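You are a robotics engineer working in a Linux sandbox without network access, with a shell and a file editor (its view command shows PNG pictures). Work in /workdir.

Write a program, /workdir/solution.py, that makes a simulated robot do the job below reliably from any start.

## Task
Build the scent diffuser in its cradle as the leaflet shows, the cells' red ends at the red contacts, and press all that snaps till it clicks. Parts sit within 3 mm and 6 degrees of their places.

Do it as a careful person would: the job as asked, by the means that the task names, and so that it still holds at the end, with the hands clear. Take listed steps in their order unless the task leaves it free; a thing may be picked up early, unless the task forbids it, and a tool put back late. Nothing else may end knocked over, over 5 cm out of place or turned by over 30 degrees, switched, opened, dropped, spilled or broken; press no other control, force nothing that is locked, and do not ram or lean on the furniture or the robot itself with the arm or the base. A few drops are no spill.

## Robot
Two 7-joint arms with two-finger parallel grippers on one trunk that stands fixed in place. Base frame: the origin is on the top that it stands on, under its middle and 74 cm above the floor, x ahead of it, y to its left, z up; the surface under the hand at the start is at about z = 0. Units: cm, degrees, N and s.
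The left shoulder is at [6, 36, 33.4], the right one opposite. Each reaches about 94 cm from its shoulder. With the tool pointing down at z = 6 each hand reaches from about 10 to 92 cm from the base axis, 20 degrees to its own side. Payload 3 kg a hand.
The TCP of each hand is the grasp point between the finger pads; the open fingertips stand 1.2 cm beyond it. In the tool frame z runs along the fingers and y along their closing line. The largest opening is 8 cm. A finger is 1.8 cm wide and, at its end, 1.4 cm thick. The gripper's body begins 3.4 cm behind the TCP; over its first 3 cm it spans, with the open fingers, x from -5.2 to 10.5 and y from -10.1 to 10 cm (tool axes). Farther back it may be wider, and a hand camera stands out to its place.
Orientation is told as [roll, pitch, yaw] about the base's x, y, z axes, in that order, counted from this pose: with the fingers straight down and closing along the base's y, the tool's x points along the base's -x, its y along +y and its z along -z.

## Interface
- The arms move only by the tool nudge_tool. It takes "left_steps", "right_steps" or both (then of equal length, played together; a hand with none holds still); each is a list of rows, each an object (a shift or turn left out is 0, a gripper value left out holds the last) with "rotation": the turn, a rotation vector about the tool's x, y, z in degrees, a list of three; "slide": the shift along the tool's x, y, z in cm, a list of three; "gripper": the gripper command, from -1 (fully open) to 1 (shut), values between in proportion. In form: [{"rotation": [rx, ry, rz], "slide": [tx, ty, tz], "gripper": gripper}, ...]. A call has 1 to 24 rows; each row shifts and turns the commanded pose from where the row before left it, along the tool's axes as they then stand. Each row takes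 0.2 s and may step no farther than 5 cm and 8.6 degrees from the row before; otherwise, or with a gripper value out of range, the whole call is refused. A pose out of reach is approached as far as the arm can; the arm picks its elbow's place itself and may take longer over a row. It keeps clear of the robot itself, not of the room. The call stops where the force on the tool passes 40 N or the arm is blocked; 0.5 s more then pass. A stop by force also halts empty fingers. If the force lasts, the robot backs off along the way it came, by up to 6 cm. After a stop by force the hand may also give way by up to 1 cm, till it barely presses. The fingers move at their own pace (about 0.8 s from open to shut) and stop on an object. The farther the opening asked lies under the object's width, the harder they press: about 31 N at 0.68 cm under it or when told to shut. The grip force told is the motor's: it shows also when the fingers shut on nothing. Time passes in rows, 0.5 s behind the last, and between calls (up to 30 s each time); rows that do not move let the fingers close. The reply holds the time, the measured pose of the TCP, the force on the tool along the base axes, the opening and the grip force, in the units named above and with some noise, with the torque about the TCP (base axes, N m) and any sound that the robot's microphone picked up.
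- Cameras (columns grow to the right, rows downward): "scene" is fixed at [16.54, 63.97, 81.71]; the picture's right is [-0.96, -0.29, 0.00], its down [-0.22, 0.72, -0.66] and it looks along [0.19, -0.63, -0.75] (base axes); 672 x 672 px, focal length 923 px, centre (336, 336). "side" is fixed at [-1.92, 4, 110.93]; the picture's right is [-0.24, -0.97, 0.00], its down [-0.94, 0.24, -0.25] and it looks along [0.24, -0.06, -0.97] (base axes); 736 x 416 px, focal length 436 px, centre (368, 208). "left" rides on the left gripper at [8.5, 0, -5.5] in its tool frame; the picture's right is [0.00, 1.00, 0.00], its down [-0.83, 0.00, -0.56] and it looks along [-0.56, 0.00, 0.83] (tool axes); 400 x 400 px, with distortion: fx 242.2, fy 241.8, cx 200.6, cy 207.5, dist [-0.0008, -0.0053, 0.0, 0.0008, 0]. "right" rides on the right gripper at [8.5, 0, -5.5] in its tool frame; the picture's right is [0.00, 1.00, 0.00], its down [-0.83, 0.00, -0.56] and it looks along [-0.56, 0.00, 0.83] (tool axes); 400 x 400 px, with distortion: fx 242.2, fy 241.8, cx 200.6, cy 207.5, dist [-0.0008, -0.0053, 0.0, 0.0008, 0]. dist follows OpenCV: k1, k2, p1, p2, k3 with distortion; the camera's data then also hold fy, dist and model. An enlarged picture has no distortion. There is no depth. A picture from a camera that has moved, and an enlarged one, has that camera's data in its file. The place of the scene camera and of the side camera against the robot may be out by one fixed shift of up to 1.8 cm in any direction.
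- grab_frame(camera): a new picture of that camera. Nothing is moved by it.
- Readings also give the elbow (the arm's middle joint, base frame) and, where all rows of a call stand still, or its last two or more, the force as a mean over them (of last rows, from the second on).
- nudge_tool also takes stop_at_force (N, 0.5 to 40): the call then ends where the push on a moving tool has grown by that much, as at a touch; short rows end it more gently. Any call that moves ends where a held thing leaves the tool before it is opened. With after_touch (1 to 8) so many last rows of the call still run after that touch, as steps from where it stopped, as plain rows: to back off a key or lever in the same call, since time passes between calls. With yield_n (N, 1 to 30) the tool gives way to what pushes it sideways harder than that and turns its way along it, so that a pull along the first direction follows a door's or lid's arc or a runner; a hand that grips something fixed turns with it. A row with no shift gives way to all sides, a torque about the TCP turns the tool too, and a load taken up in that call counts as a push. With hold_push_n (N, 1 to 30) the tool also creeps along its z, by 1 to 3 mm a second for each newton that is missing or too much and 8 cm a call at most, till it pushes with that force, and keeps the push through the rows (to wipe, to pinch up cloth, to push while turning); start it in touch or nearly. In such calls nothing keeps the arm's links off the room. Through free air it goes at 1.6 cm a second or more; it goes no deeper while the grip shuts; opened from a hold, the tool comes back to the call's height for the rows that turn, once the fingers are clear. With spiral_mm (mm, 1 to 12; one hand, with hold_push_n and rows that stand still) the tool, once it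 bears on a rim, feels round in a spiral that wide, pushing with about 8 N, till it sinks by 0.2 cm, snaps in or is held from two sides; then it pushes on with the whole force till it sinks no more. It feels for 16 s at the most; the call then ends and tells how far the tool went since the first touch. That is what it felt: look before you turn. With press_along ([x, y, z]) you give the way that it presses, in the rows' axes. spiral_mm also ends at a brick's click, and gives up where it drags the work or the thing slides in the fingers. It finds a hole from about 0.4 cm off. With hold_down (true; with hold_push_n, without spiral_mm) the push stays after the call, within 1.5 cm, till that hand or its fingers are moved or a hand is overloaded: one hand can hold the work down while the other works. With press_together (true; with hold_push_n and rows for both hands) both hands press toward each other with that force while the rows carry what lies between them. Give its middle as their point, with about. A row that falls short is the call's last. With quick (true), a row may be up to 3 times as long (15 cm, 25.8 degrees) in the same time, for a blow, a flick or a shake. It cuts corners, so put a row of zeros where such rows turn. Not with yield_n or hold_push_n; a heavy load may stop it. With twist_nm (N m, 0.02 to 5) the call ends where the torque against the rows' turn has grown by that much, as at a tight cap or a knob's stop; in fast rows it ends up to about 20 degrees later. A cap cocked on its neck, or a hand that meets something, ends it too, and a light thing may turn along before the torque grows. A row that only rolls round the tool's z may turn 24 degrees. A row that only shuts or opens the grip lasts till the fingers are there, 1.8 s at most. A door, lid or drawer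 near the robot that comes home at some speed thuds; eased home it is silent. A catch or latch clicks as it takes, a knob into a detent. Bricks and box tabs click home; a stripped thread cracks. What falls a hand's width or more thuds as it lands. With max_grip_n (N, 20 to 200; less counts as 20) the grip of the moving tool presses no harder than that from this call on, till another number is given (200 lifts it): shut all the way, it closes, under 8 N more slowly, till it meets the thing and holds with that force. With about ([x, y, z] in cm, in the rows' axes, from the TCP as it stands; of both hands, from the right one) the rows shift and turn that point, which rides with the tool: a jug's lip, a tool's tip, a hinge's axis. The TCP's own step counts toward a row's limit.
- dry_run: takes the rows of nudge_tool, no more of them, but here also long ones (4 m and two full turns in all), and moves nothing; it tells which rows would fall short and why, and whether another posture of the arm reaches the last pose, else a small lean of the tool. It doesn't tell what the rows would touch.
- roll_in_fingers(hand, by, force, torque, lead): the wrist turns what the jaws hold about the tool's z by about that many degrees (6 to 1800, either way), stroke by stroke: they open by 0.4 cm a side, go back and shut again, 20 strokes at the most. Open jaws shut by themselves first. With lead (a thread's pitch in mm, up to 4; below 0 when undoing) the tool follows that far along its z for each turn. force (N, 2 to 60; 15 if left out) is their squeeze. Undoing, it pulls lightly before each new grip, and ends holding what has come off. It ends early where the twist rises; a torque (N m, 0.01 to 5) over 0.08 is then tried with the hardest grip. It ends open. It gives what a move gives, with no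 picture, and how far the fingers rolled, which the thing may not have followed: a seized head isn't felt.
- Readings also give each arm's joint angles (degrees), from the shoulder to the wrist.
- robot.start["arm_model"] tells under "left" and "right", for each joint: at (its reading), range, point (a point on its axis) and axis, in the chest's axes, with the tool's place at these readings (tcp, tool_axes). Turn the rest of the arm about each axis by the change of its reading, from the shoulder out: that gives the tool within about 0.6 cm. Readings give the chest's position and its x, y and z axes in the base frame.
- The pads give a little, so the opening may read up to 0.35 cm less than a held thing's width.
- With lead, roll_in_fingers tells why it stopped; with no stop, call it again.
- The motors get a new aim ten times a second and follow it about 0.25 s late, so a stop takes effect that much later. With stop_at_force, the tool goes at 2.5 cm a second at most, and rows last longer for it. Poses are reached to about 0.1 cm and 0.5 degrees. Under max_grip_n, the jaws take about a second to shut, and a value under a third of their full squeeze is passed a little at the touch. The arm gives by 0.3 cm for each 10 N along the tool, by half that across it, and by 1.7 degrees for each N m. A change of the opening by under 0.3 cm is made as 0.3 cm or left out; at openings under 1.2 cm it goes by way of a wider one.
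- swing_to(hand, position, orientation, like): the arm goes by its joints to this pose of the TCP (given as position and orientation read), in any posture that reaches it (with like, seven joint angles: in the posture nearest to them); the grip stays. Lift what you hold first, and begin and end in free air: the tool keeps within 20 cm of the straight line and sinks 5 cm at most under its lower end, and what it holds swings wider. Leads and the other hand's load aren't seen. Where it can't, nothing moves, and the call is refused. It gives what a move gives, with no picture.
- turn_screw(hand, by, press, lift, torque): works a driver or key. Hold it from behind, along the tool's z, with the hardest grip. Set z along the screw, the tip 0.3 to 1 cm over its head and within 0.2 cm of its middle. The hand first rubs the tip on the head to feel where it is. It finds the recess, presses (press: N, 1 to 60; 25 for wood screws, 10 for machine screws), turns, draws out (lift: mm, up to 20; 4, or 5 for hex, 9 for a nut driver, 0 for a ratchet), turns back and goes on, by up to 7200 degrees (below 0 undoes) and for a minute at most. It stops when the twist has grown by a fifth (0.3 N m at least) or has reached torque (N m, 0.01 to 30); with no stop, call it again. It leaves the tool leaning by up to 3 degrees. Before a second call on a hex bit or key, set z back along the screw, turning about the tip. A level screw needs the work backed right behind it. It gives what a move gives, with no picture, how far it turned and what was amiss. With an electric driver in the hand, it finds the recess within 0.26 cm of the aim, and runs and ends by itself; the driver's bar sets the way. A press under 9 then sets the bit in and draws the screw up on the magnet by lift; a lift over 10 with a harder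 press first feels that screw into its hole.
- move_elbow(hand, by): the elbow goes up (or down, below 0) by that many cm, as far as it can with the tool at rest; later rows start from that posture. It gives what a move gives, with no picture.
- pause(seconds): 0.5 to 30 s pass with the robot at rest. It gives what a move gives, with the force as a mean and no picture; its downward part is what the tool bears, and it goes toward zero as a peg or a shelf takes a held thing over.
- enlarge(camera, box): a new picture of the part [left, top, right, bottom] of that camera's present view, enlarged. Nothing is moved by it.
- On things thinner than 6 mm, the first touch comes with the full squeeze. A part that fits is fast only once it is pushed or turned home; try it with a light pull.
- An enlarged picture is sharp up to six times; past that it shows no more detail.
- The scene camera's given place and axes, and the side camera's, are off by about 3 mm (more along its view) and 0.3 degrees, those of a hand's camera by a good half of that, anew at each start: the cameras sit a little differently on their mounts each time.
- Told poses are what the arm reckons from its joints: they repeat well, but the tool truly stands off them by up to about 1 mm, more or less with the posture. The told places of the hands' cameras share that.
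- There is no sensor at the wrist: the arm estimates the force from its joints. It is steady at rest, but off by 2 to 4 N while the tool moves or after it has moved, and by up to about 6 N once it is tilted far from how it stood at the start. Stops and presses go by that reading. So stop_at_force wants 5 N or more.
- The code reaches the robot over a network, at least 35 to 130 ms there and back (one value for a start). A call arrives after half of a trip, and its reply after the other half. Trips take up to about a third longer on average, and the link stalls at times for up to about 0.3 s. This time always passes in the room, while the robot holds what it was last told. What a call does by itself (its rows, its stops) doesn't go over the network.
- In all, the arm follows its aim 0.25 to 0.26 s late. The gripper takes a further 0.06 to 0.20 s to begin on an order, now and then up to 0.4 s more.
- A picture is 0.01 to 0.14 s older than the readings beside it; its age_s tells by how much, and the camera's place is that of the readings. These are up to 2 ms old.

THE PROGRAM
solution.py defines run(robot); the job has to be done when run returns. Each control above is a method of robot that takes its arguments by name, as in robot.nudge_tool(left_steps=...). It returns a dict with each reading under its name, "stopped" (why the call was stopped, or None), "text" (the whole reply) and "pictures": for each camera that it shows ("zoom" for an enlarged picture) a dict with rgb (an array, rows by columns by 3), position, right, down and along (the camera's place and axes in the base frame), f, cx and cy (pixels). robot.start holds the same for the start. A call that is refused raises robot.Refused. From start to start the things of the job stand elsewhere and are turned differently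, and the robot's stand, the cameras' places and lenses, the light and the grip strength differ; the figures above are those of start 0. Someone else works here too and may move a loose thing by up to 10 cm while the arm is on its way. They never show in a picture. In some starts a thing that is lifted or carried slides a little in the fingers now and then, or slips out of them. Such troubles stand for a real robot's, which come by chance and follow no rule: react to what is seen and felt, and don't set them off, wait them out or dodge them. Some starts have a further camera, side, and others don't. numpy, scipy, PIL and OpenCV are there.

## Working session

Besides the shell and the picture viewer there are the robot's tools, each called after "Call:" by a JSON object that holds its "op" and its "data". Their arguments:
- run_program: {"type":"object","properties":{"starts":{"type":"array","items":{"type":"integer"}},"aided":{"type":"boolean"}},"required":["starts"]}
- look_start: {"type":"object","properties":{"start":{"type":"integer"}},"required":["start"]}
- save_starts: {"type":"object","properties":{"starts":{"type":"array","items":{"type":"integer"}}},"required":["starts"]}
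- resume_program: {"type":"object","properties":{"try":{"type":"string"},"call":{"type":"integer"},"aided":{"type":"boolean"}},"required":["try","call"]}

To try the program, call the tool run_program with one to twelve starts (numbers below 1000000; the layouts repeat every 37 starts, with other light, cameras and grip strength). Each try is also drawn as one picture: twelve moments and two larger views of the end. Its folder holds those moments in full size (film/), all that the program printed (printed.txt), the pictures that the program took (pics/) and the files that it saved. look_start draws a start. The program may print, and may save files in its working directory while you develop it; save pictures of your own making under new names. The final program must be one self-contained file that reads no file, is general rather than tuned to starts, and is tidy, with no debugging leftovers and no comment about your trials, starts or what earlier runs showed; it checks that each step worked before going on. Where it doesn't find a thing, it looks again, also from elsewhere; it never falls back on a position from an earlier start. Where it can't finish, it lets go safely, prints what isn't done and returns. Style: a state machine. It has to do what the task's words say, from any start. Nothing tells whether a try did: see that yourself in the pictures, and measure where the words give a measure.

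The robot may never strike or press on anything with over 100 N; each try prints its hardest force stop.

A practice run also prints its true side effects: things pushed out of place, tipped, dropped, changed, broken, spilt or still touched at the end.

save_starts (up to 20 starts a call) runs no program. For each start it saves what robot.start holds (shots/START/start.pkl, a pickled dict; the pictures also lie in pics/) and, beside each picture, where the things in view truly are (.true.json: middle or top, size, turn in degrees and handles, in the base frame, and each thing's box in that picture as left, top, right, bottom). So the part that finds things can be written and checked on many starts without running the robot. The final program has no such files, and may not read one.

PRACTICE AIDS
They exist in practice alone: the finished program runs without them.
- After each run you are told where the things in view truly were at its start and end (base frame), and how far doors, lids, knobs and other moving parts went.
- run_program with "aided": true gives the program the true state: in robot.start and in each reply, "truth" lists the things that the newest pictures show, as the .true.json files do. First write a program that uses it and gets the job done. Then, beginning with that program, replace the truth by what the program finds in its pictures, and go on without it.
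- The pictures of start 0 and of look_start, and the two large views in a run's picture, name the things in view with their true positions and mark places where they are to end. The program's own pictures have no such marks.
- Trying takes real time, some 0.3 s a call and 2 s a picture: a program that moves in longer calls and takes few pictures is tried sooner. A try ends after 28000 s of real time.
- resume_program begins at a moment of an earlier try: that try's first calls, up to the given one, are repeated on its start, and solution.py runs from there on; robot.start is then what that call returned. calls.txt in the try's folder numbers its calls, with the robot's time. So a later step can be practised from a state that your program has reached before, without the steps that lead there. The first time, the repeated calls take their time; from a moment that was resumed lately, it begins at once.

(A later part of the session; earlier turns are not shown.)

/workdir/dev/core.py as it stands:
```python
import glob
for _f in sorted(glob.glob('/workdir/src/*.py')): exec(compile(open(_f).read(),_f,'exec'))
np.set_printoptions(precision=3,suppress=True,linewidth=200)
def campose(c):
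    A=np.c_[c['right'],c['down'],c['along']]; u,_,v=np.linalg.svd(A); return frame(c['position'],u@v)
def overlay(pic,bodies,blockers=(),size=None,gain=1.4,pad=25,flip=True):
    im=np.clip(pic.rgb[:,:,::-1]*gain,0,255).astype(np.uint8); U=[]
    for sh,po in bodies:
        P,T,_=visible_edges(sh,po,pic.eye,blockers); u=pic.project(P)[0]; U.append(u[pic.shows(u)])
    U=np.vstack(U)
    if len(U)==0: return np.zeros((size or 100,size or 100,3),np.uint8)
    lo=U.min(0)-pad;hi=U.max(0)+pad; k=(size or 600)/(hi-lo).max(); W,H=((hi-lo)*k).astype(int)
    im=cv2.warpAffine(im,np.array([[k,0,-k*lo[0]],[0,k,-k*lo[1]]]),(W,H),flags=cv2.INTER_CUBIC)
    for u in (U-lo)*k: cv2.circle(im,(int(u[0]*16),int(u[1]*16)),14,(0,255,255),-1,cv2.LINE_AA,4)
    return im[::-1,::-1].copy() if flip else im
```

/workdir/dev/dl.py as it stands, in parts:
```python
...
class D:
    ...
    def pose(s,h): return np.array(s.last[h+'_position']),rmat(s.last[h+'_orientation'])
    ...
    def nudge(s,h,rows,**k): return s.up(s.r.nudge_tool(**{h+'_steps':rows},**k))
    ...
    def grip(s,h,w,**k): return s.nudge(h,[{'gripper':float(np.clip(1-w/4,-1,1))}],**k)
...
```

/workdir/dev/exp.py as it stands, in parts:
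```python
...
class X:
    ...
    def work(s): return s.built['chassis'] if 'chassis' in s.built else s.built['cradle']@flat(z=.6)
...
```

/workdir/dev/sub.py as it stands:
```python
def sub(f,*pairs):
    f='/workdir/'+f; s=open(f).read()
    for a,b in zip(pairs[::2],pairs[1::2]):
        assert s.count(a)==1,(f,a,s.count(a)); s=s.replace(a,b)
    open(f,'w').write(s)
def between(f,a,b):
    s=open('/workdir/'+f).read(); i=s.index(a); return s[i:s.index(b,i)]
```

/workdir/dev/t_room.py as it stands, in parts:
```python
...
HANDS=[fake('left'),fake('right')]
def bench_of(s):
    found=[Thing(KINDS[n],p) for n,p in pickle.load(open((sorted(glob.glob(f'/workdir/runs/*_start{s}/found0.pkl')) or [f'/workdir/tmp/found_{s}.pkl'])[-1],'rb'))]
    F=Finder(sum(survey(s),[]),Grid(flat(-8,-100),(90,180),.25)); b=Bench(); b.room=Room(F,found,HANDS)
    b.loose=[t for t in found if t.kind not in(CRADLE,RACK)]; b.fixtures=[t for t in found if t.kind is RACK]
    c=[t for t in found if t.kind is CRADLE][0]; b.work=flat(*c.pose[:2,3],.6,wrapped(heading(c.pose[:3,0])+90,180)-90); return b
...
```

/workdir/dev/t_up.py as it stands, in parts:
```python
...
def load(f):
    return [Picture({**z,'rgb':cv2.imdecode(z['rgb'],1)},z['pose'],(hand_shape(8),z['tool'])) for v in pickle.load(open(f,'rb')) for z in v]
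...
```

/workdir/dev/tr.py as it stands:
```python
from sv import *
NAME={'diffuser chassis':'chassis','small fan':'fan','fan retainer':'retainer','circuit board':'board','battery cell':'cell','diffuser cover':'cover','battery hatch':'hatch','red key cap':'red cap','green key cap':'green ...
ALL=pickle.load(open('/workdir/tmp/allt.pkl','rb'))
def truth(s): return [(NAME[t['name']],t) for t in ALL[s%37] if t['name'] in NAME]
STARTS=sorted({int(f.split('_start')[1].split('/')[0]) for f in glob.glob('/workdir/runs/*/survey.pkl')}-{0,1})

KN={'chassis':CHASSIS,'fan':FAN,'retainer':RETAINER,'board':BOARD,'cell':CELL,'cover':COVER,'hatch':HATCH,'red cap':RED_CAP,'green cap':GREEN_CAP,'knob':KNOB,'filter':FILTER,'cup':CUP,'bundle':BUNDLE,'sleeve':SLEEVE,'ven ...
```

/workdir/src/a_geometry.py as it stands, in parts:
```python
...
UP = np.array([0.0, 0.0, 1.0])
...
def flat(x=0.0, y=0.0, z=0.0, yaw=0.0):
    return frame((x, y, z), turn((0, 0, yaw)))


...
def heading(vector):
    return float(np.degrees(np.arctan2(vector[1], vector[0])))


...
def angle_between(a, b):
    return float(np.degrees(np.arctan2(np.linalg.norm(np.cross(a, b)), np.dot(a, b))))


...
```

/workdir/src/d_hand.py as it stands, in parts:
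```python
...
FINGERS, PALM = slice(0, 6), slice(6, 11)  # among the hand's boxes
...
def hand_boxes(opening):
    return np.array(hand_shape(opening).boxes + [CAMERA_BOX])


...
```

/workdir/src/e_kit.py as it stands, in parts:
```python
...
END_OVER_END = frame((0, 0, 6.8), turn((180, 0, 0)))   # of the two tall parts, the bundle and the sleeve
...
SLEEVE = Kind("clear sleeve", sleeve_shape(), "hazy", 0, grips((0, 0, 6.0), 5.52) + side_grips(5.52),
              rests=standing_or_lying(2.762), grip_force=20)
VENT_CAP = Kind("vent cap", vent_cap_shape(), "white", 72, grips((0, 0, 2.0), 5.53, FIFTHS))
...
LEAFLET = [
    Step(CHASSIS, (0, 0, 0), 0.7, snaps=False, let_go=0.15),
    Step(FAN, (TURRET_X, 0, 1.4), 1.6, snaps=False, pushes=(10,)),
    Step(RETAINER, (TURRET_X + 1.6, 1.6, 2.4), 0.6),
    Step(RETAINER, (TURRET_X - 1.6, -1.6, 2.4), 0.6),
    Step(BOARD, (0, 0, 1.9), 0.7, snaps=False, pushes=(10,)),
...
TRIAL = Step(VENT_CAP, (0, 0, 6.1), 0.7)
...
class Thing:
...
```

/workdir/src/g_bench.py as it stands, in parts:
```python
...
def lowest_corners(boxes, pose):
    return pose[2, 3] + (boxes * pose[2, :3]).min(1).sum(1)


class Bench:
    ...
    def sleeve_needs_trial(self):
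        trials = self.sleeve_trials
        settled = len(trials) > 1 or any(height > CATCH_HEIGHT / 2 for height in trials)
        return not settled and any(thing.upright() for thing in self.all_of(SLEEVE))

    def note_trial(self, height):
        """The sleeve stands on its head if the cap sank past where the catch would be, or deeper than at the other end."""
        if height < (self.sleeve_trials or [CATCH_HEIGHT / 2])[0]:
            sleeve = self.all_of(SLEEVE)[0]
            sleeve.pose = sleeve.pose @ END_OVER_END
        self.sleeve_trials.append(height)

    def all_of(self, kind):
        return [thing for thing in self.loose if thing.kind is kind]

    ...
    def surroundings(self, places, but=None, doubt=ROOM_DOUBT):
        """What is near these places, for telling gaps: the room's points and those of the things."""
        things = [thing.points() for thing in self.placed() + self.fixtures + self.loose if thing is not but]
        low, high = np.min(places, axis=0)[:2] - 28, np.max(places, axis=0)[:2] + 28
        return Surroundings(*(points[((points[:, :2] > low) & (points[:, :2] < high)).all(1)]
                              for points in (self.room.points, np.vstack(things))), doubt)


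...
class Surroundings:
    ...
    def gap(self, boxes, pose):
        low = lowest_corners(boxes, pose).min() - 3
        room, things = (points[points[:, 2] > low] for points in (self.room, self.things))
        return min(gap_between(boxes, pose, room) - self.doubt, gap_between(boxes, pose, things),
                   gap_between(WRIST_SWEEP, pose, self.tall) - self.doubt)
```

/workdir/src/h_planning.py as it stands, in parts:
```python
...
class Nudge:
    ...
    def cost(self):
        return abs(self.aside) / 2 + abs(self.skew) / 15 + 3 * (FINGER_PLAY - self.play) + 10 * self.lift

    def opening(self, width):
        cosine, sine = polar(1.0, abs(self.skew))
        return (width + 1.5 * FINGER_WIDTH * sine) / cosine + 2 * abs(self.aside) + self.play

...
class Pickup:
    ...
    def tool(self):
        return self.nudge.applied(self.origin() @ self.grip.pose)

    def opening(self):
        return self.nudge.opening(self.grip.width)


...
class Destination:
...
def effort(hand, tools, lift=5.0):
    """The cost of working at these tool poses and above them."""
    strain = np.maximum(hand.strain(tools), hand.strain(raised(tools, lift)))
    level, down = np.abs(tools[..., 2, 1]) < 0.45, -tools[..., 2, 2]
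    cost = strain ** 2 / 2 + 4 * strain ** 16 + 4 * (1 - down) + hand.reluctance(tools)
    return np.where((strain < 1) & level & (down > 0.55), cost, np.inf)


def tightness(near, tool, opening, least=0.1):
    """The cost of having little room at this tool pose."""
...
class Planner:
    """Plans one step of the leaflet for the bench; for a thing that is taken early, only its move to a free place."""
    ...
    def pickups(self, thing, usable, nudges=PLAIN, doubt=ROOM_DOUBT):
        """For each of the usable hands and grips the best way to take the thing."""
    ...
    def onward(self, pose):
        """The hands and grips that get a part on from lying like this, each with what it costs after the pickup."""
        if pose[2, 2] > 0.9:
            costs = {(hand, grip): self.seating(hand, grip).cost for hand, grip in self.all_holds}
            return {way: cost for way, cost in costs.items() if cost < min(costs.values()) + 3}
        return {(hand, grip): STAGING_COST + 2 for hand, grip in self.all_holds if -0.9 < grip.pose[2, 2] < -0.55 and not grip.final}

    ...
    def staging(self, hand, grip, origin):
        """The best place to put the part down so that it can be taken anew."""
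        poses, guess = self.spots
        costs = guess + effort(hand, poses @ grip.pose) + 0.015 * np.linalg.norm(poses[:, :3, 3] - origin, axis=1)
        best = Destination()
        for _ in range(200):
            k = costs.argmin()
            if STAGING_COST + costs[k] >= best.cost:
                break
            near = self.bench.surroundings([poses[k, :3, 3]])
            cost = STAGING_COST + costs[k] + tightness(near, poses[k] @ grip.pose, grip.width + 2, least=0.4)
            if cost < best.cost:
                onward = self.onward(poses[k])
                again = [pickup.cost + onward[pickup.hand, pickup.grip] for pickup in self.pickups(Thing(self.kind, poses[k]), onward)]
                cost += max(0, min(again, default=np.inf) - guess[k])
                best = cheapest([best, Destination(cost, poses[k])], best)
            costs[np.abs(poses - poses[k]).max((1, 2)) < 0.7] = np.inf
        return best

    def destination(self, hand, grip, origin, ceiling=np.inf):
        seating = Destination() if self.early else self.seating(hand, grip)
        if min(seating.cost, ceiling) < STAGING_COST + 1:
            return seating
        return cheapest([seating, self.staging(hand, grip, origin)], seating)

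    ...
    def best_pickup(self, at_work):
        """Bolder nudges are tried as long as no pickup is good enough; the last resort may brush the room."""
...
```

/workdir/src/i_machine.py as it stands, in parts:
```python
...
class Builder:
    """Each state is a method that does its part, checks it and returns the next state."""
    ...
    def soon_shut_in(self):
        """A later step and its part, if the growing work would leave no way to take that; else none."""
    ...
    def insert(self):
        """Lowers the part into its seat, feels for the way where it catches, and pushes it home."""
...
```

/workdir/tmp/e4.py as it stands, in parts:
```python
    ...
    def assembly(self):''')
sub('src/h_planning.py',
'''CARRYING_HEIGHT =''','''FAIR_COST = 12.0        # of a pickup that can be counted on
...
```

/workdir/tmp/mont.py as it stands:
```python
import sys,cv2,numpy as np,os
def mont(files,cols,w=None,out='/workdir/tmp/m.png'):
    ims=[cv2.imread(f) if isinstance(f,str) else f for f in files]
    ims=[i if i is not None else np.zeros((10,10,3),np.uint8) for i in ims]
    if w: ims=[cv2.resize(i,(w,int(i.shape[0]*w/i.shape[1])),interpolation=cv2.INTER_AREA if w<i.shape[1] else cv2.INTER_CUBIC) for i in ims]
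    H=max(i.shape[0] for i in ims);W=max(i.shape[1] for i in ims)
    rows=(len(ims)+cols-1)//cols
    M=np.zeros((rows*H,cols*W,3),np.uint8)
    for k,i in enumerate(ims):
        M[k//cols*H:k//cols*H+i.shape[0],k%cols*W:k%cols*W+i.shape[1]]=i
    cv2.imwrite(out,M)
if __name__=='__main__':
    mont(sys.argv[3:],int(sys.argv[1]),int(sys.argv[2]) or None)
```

```bash
cd /workdir/dev && cat t_room.py | head -30; cat sv.py | head -30; cat t_find.py | head -30
```

```text
from tr import *
import time
from types import SimpleNamespace as NS
KINDS={k.name:k for k in [CRADLE,RACK]+[s.kind for s in LEAFLET]}
def fake(side):
    h=Hand.__new__(Hand); h.side=side; h.outward=1 if side=='left' else -1; h.shoulder=np.array([6,36*h.outward,33.4]); h.roll_middle=-45*h.outward; h.shunned=[]; h.opening=8
    h.pose=h.pose_at(38,65*h.outward,44); return h
HANDS=[fake('left'),fake('right')]
def bench_of(s):
    found=[Thing(KINDS[n],p) for n,p in pickle.load(open((sorted(glob.glob(f'/workdir/runs/*_start{s}/found0.pkl')) or [f'/workdir/tmp/found_{s}.pkl'])[-1],'rb'))]
    F=Finder(sum(survey(s),[]),Grid(flat(-8,-100),(90,180),.25)); b=Bench(); b.room=Room(F,found,HANDS)
    b.loose=[t for t in found if t.kind not in(CRADLE,RACK)]; b.fixtures=[t for t in found if t.kind is RACK]
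    c=[t for t in found if t.kind is CRADLE][0]; b.work=flat(*c.pose[:2,3],.6,wrapped(heading(c.pose[:3,0])+90,180)-90); return b
def plot(b,k=3):
    im=np.zeros((125*k,240*k,3),np.uint8); px=lambda P:(np.c_[(125-P[:,1])*k,(105-P[:,0])*k]).astype(int)
    for u in px(b.room.grid.places(*np.nonzero(b.room.bare))): cv2.circle(im,tuple(u),1,(60,40,30),-1)
    P=b.room.points[np.argsort(b.room.points[:,2])]; C=cv2.applyColorMap(np.clip(P[:,2:]*8,0,255).astype(np.uint8),cv2.COLORMAP_JET)[:,0]
    for u,c in zip(px(P),C): cv2.circle(im,tuple(u),1,c.tolist(),-1)
    for t in b.loose+b.fixtures+b.placed(): cv2.polylines(im,[cv2.convexHull(px(t.points()).astype(np.int32))],True,(255,255,255))
    return im
if __name__=='__main__':
    ims=[]
    for s in STARTS[:9]:
        t0=time.time(); b=bench_of(s); print(s,len(b.room.points),round(heading(b.room.grid.pose[:3,0])),round(heading(b.work[:3,0])+90),f'{time.time()-t0:.1f}s'); ims.append(plot(b)); pickle.dump((b.room.__dict__),open(f'/workdir/tmp/room_{s}.pkl','wb'))
    mont(ims,3,640)
import sys,pickle,glob; sys.path[:0]=['/workdir/dev','/workdir/tmp']
from core import *
from mont import mont
def survey(s):
    f=sorted(glob.glob(f'/workdir/runs/*_start{s}/survey.pkl'))[-1]; V=pickle.load(open(f,'rb')); out=[]
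    for v in V:
        ps=[]
        for z in v:
            p=Picture({**z,'rgb':cv2.imdecode(z['rgb'],1)},z['pose'],(hand_shape(8),z['tool'])); p.tool=z['tool']; p.side=z['side']; p.hand=(hand_shape(8),z['tool']); ps.append(p)
        out.append(ps)
    return out
def whole(v): return np.vstack([np.hstack([v[0].rgb,v[1].rgb]),np.hstack([v[2].rgb,v[3].rgb])])[::-1,::-1,::-1]
if __name__=='__main__':
    mont([whole(v) for s in sys.argv[1:] for v in survey(int(s))],5,380)
from tr import *
import time
kinds=[CRADLE,RACK]+[s.kind for s in LEAFLET]
def test(s):
    t0=time.time(); F=Finder(sum(survey(s),[]),Grid(flat(-8,-100),(90,180),.25)); found=F.find(kinds); T=truth(s); out=[f'== {s} {time.time()-t0:.0f}s found {len(found)}']
    for k in dict.fromkeys(kinds):
        tr=[t for n,t in T if KN[n] is k]; line=f'{k.name[:10]:10s}'
        for th in [x for x in found if x.kind is k]:
            c=carry(th.pose,(0,0,k.height/2))
            if tr:
                t=min(tr,key=lambda t:np.hypot(*(c[:2]-t['centre'][:2]))); e=np.hypot(*(c[:2]-t['centre'][:2])); a=wrapped(heading(th.pose[:3,0])-t['yaw'],k.period or 1) if k not in(SLEEVE,BUNDLE) else 0
                line+=f' [{th.rating:.2f} e{e:.2f} a{a:.0f}{" BAD" if e>.3 or abs(a)>5 else ""}]'
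            else: line+=f' [{th.rating:.2f} {c[:2].round(0)} {heading(th.pose[:3,0]):.0f}]'
        line+=' others '+' '.join(f'{x.rating:.2f}' for x in F.candidates if x.kind is k and x not in found)
        out.append(line)
    pickle.dump([(t.kind.name,t.pose) for t in found],open(f'/workdir/tmp/found_{s}.pkl','wb'))
    return '\n'.join(out)
if __name__=='__main__':
    for s in sys.argv[1:]: print(test(int(s)))
```

```bash
cd /workdir/dev && cat > t_plan.py <<'EOF'
from t_room import *
import os
LAST={}
for f in sorted(glob.glob('/workdir/runs/*/found0.pkl')):
    s=int(f.split('_start')[1].split('/')[0])
    if os.path.exists(f.replace('found0','survey')) and len(pickle.load(open(f,'rb')))==19: LAST[s%37]=s
def sim(s,make=bench_of):
    b=make(s); at=None; out=[]; t0=time.time(); B=Builder.__new__(Builder); B.bench,B.hands,B.patience=b,HANDS,60
    for n,main in enumerate(LEAFLET):
        txt=''; odd=False; B.todo=LEAFLET[n:]
        for k in range(11):
            step,early=B.soon_shut_in() or (TRIAL if main.kind is SLEEVE and b.sleeve_needs_trial() else main,None)
            p=Planner(b,HANDS,step,early).best_pickup(at)
            if early: txt+='EARLY-'+step.kind.name.split()[-1]+'-'; odd=True
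            if p is None: txt+='NONE'+str(b.all_of(step.kind)[0].pose[:2,3].round()); odd=True; b.loose.remove(b.all_of(main.kind)[0]); d=Destination(0,np.eye(4),True); break
            brush=not np.isfinite(tightness(b.surroundings([p.thing.pose[:3,3]],p.thing),p.tool(),p.opening()))
            at=p.hand; b.loose.remove(p.thing); d=Planner(b,HANDS,step,early).destination(p.hand,p.grip,p.thing.pose[:3,3]); lean=angle_between(p.tool()[:3,2],-UP)
            txt+=('T' if step is TRIAL else '')+f'{p.hand.side[0]}{p.cost:.0f}'+(f'/{lean:.0f}d' if lean>3 else '')+(f'n{p.nudge.aside},{p.nudge.skew},{p.nudge.lift}' if p.nudge.cost() else '')+('BRUSH'+str(p.thing.pose[:2,3].round()))*brush+(f'>{d.cost:.0f}' if d.seat else f'~,')
            odd|=p.cost>6 or brush or d.seat and d.cost>6
            if d.seat and step is TRIAL: b.loose.append(p.thing); b.note_trial(.11*len(b.sleeve_trials)); txt+=','; continue
            if d.seat: break
            b.loose.append(Thing(step.kind,d.pose))
        else: txt+='LOOP'; odd=True; d=Destination(0,np.eye(4),True); b.loose.remove(b.all_of(main.kind)[0])
        b.built.append(Thing(main.kind,flat(*main.seat)@d.pose))
        if odd: out.append(main.kind.name.split()[-1][:4]+':'+txt)
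    return f'{s} ({b.work[0,3]:.0f},{b.work[1,3]:.0f}) {time.time()-t0:.0f}s '+' '.join(out)
if __name__=='__main__':
    from multiprocessing import Pool
    cv2.setNumThreads(1); print(len(LAST),[k for k in range(37) if k not in LAST])
    with Pool(2) as P:
        for r in P.imap(sim,[int(a) for a in sys.argv[1:]] or [LAST[k] for k in sorted(LAST)],1): print(r,flush=True)
EOF
OMP_NUM_THREADS=1 timeout 570 python t_plan.py 131 135 153 142
```

```text
37 []
131 (30,-36) 17s chas:EARLY-fan-r3/46d~,l1>2
135 (30,4) 25s 
153 (30,-36) 23s 
142 (30,9) 24s 
```

```bash
cd /workdir/dev && (OMP_NUM_THREADS=1 nohup python t_plan.py > ../tmp/plan_all.txt 2>&1 &); sleep 500; cat ../tmp/plan_all.txt
```

```text
37 []
111 (30,-6) 30s 
112 (30,-46) 30s cap:r6/30dn-2,0,0>2
150 (25,4) 48s 
114 (30,-46) 27s hatc:r6/30dn-2,0,0>2
115 (30,-6) 24s 
153 (30,-36) 22s 
117 (30,-16) 29s 
118 (30,-6) 24s 
82 (30,14) 25s 
83 (30,-6) 25s 
84 (30,-26) 108s cap:l6/22dn2,-8,0>2 slee:r0~,r1/46d~,Tr0>0,NONE[35.  3.]
85 (30,-6) 28s 
123 (29,14) 25s 
87 (30,4) 23s 
88 (30,-6) 23s 
89 (30,-6) 36s 
90 (25,-1) 40s 
91 (30,-6) 33s 
92 (29,4) 23s 
130 (30,-6) 24s 
131 (30,-36) 18s chas:EARLY-fan-r3/46d~,l1>2
95 (30,14) 29s cell:NONE[52. 29.]
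96 (30,4) 31s 
97 (29,4) 37s cell:l8/31dn0,0,0.3>2
135 (30,4) 24s 
99 (30,4) 35s 
137 (29,-36) 44s 
138 (24,-1) 35s 
```

```bash
cd /workdir && sleep 100; tail -9 tmp/plan_all.txt; ls -d runs/*_start84 runs/*_start95; python dev/dig.py $(basename $(ls -d runs/*_start95 | tail -1)) $(basename $(ls -d runs/*_start84 | tail -1)) | cut -c1-170; grep "plan cell\|plan sleeve" $(ls -d runs/*_start95 | tail -1)/log.txt $(ls -d runs/*_start84 | tail -1)/log.txt | cut -c1-150
```

```text
99 (30,4) 35s 
137 (29,-36) 44s 
138 (24,-1) 35s 
139 (25,9) 105s reta:l2/8dn-3,0,0BRUSH[60. 35.]>2
103 (29,14) 33s 
141 (25,-1) 32s 
142 (30,9) 24s 
106 (30,14) 30s 
107 (30,-6) 28s 
runs/039_start84
runs/039_start95
##### /workdir/runs/039_start95
6cell !! plan: no way to take the part call 387 t 349 [30.57,19.56,7.88] w7.99
6cell !! plan: no way to take the part call 436 t 393 None
   ...
7cove ~ moved #684 approach tube bundle [ 40.8 -18.5 3.4] y93.0 t180 -> [ 39.4 -12.9 2. ] y-173.0 t90
14bund !! approach: the tube bundle is not where it was call 1094 t 1070 [40.84,-18.36,11.05] w7.99 | 102_bundle_approach_at s0. s0.16 n679
15slee TRIAL [0.1] [16.47 12.34 2.8 ] y175 t0
15slee TRUE clear sleeve [5.49 0.04 9.1 ] y170 t0 clicked
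16cap END todo 0 call 1558 t 1488 real 1919
##### /workdir/runs/039_start84
3reta ~ moved #249 approach fan retainer [ 53.9 -35.6 0.5] y-157.0 t0 -> [ 53.5 -32.8 0.5] y-161.0 t0
3reta ~ moved #250 approach fan retainer [ 53.5 -32.8 0.5] y-161.0 t0 -> [ 52.9 -29.6 0.5] y-166.0 t0
3reta !! approach: the fan retainer is not where it was call 250 t 263 [53.99,-35.54,5.13] w8.01 | 023_retainer_approach_at s s0.03 n120
3reta ~ moved #251 recover fan retainer [ 52.9 -29.6 0.5] y-166.0 t0 -> [ 52.6 -27.9 0.5] y-169.0 t0
3reta ~ moved #316 grasp fan retainer [ 52.6 -27.9 0.5] y-169.0 t0 -> [ 50.8 -28.9 0.5] y-164.0 t1
3reta TRUE fan retainer [ 3.98 -1.64 3.1 ] y165 t0 NOCLICK
10cap !! approach: no way to the place call 764 t 792 [22.02,70.4,44.04] w8.01 | meet the robot's body; short by 1.6 cm and 0.0 degrees
10cap ~ moved #778 grasp green key cap [ 20.2 -28.5 0.6] y106.0 t0 -> [ 20. -26.5 0.6] y101.0 t0
15slee TRIAL [-0.02] [-28.86 5.63 2.8 ] y25 t180
15slee TRIAL [-0.02, 0.12] [-28.86 5.63 2.8 ] y41 t0
15slee TRUE clear sleeve [ 5.53 -0.14 9.1 ] y-169 t0 clicked
16cap END todo 0 call 1573 t 1643 real 2126
runs/039_start95/log.txt:  plan cell left cost 0.3 at [41.36 36.86  1.84] yaw -29 lean 15 final True call 331
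runs/039_start95/log.txt:  plan cell left cost 8.8 at [51.69 28.97  2.54] yaw -0 lean 8 final False call 562
runs/039_start95/log.txt:  plan cell right cost 0.2 at [42.   22.    1.65] yaw -260 lean 0 final True call 600
runs/039_start95/log.txt:  plan sleeve left cost 0.1 at [48.02  5.32  2.76] yaw -16 lean 0 final False call 1257
runs/039_start95/log.txt:  plan sleeve left cost 1.6 at [42.38 -8.17  2.76] yaw -80 lean 46 final False call 1299
runs/039_start95/log.txt:  plan sleeve left cost 0.0 at [42.02 -2.42  5.93] yaw -100 lean 0 final True call 1420
runs/039_start84/log.txt:  plan cell left cost 0.0 at [34.77 -7.86  1.65] yaw -118 lean 0 final True call 444
runs/039_start84/log.txt:  plan cell left cost 0.2 at [41.96 -4.2   1.65] yaw -7 lean 0 final True call 505
runs/039_start84/log.txt:  plan sleeve right cost 0.1 at [ 50.06 -21.41   2.76] yaw 14 lean 0 final False call 1100
runs/039_start84/log.txt:  plan sleeve right cost 1.3 at [35.38  1.67  2.76] yaw 80 lean 46 final False call 1142
runs/039_start84/log.txt:  plan sleeve right cost 0.8 at [35.01  2.93  5.56] yaw -240 lean 36 final False call 1260
runs/039_start84/log.txt:  plan sleeve right cost 1.4 at [29.43  2.25  2.76] yaw -160 lean 46 final False call 1299
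runs/039_start84/log.txt:  plan sleeve left cost 0.1 at [34.98  2.99  5.96] yaw -150 lean 0 final True call 1424
```

```bash
cd /workdir/dev && cat > t_84.py <<'EOF'
from t_plan import *
import t_plan,core
orig=Planner.best_pickup
def bp(self,at):
    p=orig(self,at)
    if p is None:
        th=self.bench.all_of(self.kind)[0]; print('NONE',self.kind.name,th.pose.round(2),[(t.kind.name,t.pose[:2,3].round()) for t in self.bench.loose])
        ps=list(self.pickups(th,self.all_holds)); print(len(ps),[(q.hand.side,round(q.cost,1),q.grip.pose[2,3].round(1),round(q.grip.pose[2,2],2)) for q in ps])
        for q in sorted(ps,key=lambda q:q.cost)[:5]:
            poses,guess=self.spots; c=guess+effort(q.hand,poses@q.grip.pose); print(q.hand.side,np.isfinite(c).sum(),c.min(),self.staging(q.hand,q.grip,th.pose[:3,3]).cost)
    elif self.kind is SLEEVE: print(p.hand.side,p.cost,p.tool()[:3,3])
    return p
Planner.best_pickup=bp
print(sim(84))
EOF
python t_84.py
```

```text
right 0.05810919544964171 [ 50.019 -21.317   2.762]
right 1.29856366335161 [35.382  1.667  2.762]
NONE clear sleeve [[-0.5   0.87  0.   35.  ]
 [ 0.87  0.5   0.    3.  ]
 [ 0.    0.   -1.    6.8 ]
 [ 0.    0.    0.    1.  ]] [('clear sleeve', array([35.,  3.])), ('vent cap', array([ 42., -30.]))]
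4 [('left', np.float64(1.2), np.float64(1.2), np.float64(0.72)), ('left', np.float64(0.9), np.float64(1.2), np.float64(0.81)), ('right', np.float64(1.2), np.float64(1.2), np.float64(0.72)), ('right', np.float64(0.8), np.float64(1.2), np.float64(0.81))]
right 2963 10.35759542975404 inf
left 2638 10.40264642348809 inf
right 2963 9.930102957087943 inf
left 2652 9.975153950821992 inf
84 (30,-26) 131s cap:l6/22dn2,-8,0>2 slee:r0~,r1/46d~,Tr0>0,NONE[35.  3.]
```

```bash
cd /workdir/dev && cat > t_84.py <<'EOF'
from t_plan import *
b=bench_of(84); b.built+=[Thing(s.kind,flat(*s.seat)) for s in LEAFLET[:15]]
th=Thing(SLEEVE,flat(35,3,0,120)@END_OVER_END); b.loose=[th,Thing(VENT_CAP,flat(42,-30))]; b.sleeve_trials=[0]
P=Planner(b,HANDS,LEAFLET[15]); q=min(P.pickups(th,P.all_holds),key=lambda q:q.cost); hand,grip=q.hand,q.grip
poses,guess=P.spots; costs=guess+effort(hand,poses@grip.pose)+0.015*np.linalg.norm(poses[:,:3,3]-(35,3,0),axis=1)
for n in range(200):
    k=costs.argmin(); near=b.surroundings([poses[k,:3,3]]); T=poses[k]@grip.pose; bx=hand_boxes(grip.width+2); t=tightness(near,T,grip.width+2,least=.4)
    if n%20==0:
        on=P.onward(poses[k]); ag=[p.cost for p in P.pickups(Thing(SLEEVE,poses[k]),on)]
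        print(n,poses[k,:3,3].round(),round(heading(poses[k,:3,2])),costs[k].round(1),t,near.gap(bx,T),lowest_corners(bx,T)[FINGERS].min().round(2),lowest_corners(bx,T)[PALM].min().round(2),len(on),np.round(ag,1))
    costs[np.abs(poses-poses[k]).max((1,2))<.7]=np.inf
EOF
python t_84.py
```

```text
0 [46. 14.  3.] 0 10.7 inf -0.6911311155372353 1.33 1.73 12 []
20 [49. 12.  3.] 20 10.8 inf -4.820490343776019 1.33 1.73 12 []
40 [47.  9.  3.] -60 10.9 inf -3.044228634059941 1.33 1.73 12 []
60 [18.  4.  3.] 40 10.9 inf -4.178680306122022 1.33 1.73 12 []
80 [28. 15.  3.] -160 10.9 inf -1.4539559787429246 1.33 1.73 12 []
100 [15. -5.  3.] -40 11.0 inf -5.144890453597361 1.33 1.73 12 []
120 [18. -0.  3.] 0 11.0 inf -6.217566159385452 1.33 1.73 12 []
140 [45.  3.  3.] -80 11.0 inf -2.274869594199707 1.33 1.73 12 [5.]
160 [26.  9.  3.] -120 11.1 inf -2.872769443511565 1.33 1.73 12 [1.5 1.7]
180 [18. -4.  3.] 0 11.1 inf -4.887111363389225 1.33 1.73 12 []
```

```bash
cd /workdir && cat > tmp/e5.py <<'EOF'
import sys; sys.path.insert(0,'dev')
from sub import sub
sub('src/h_planning.py',
'''            costs[np.abs(poses - poses[k]).max((1, 2)) < 0.7] = np.inf
''','''            unlike = np.abs(poses - poses[k]).max((1, 2))
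            costs += np.where(unlike < 0.7, np.inf, 0.1 * np.isinf(cost) * (unlike < 6))
''')
EOF
python tmp/e5.py; ./build.sh; cd dev; OMP_NUM_THREADS=1 python t_plan.py 84 139
```

```text
2367 solution.py
37 []
84 (30,-26) 71s cap:l6/22dn2,-8,0>2
139 (25,9) 102s reta:l2/8dn-3,0,0BRUSH[60. 35.]>2
```

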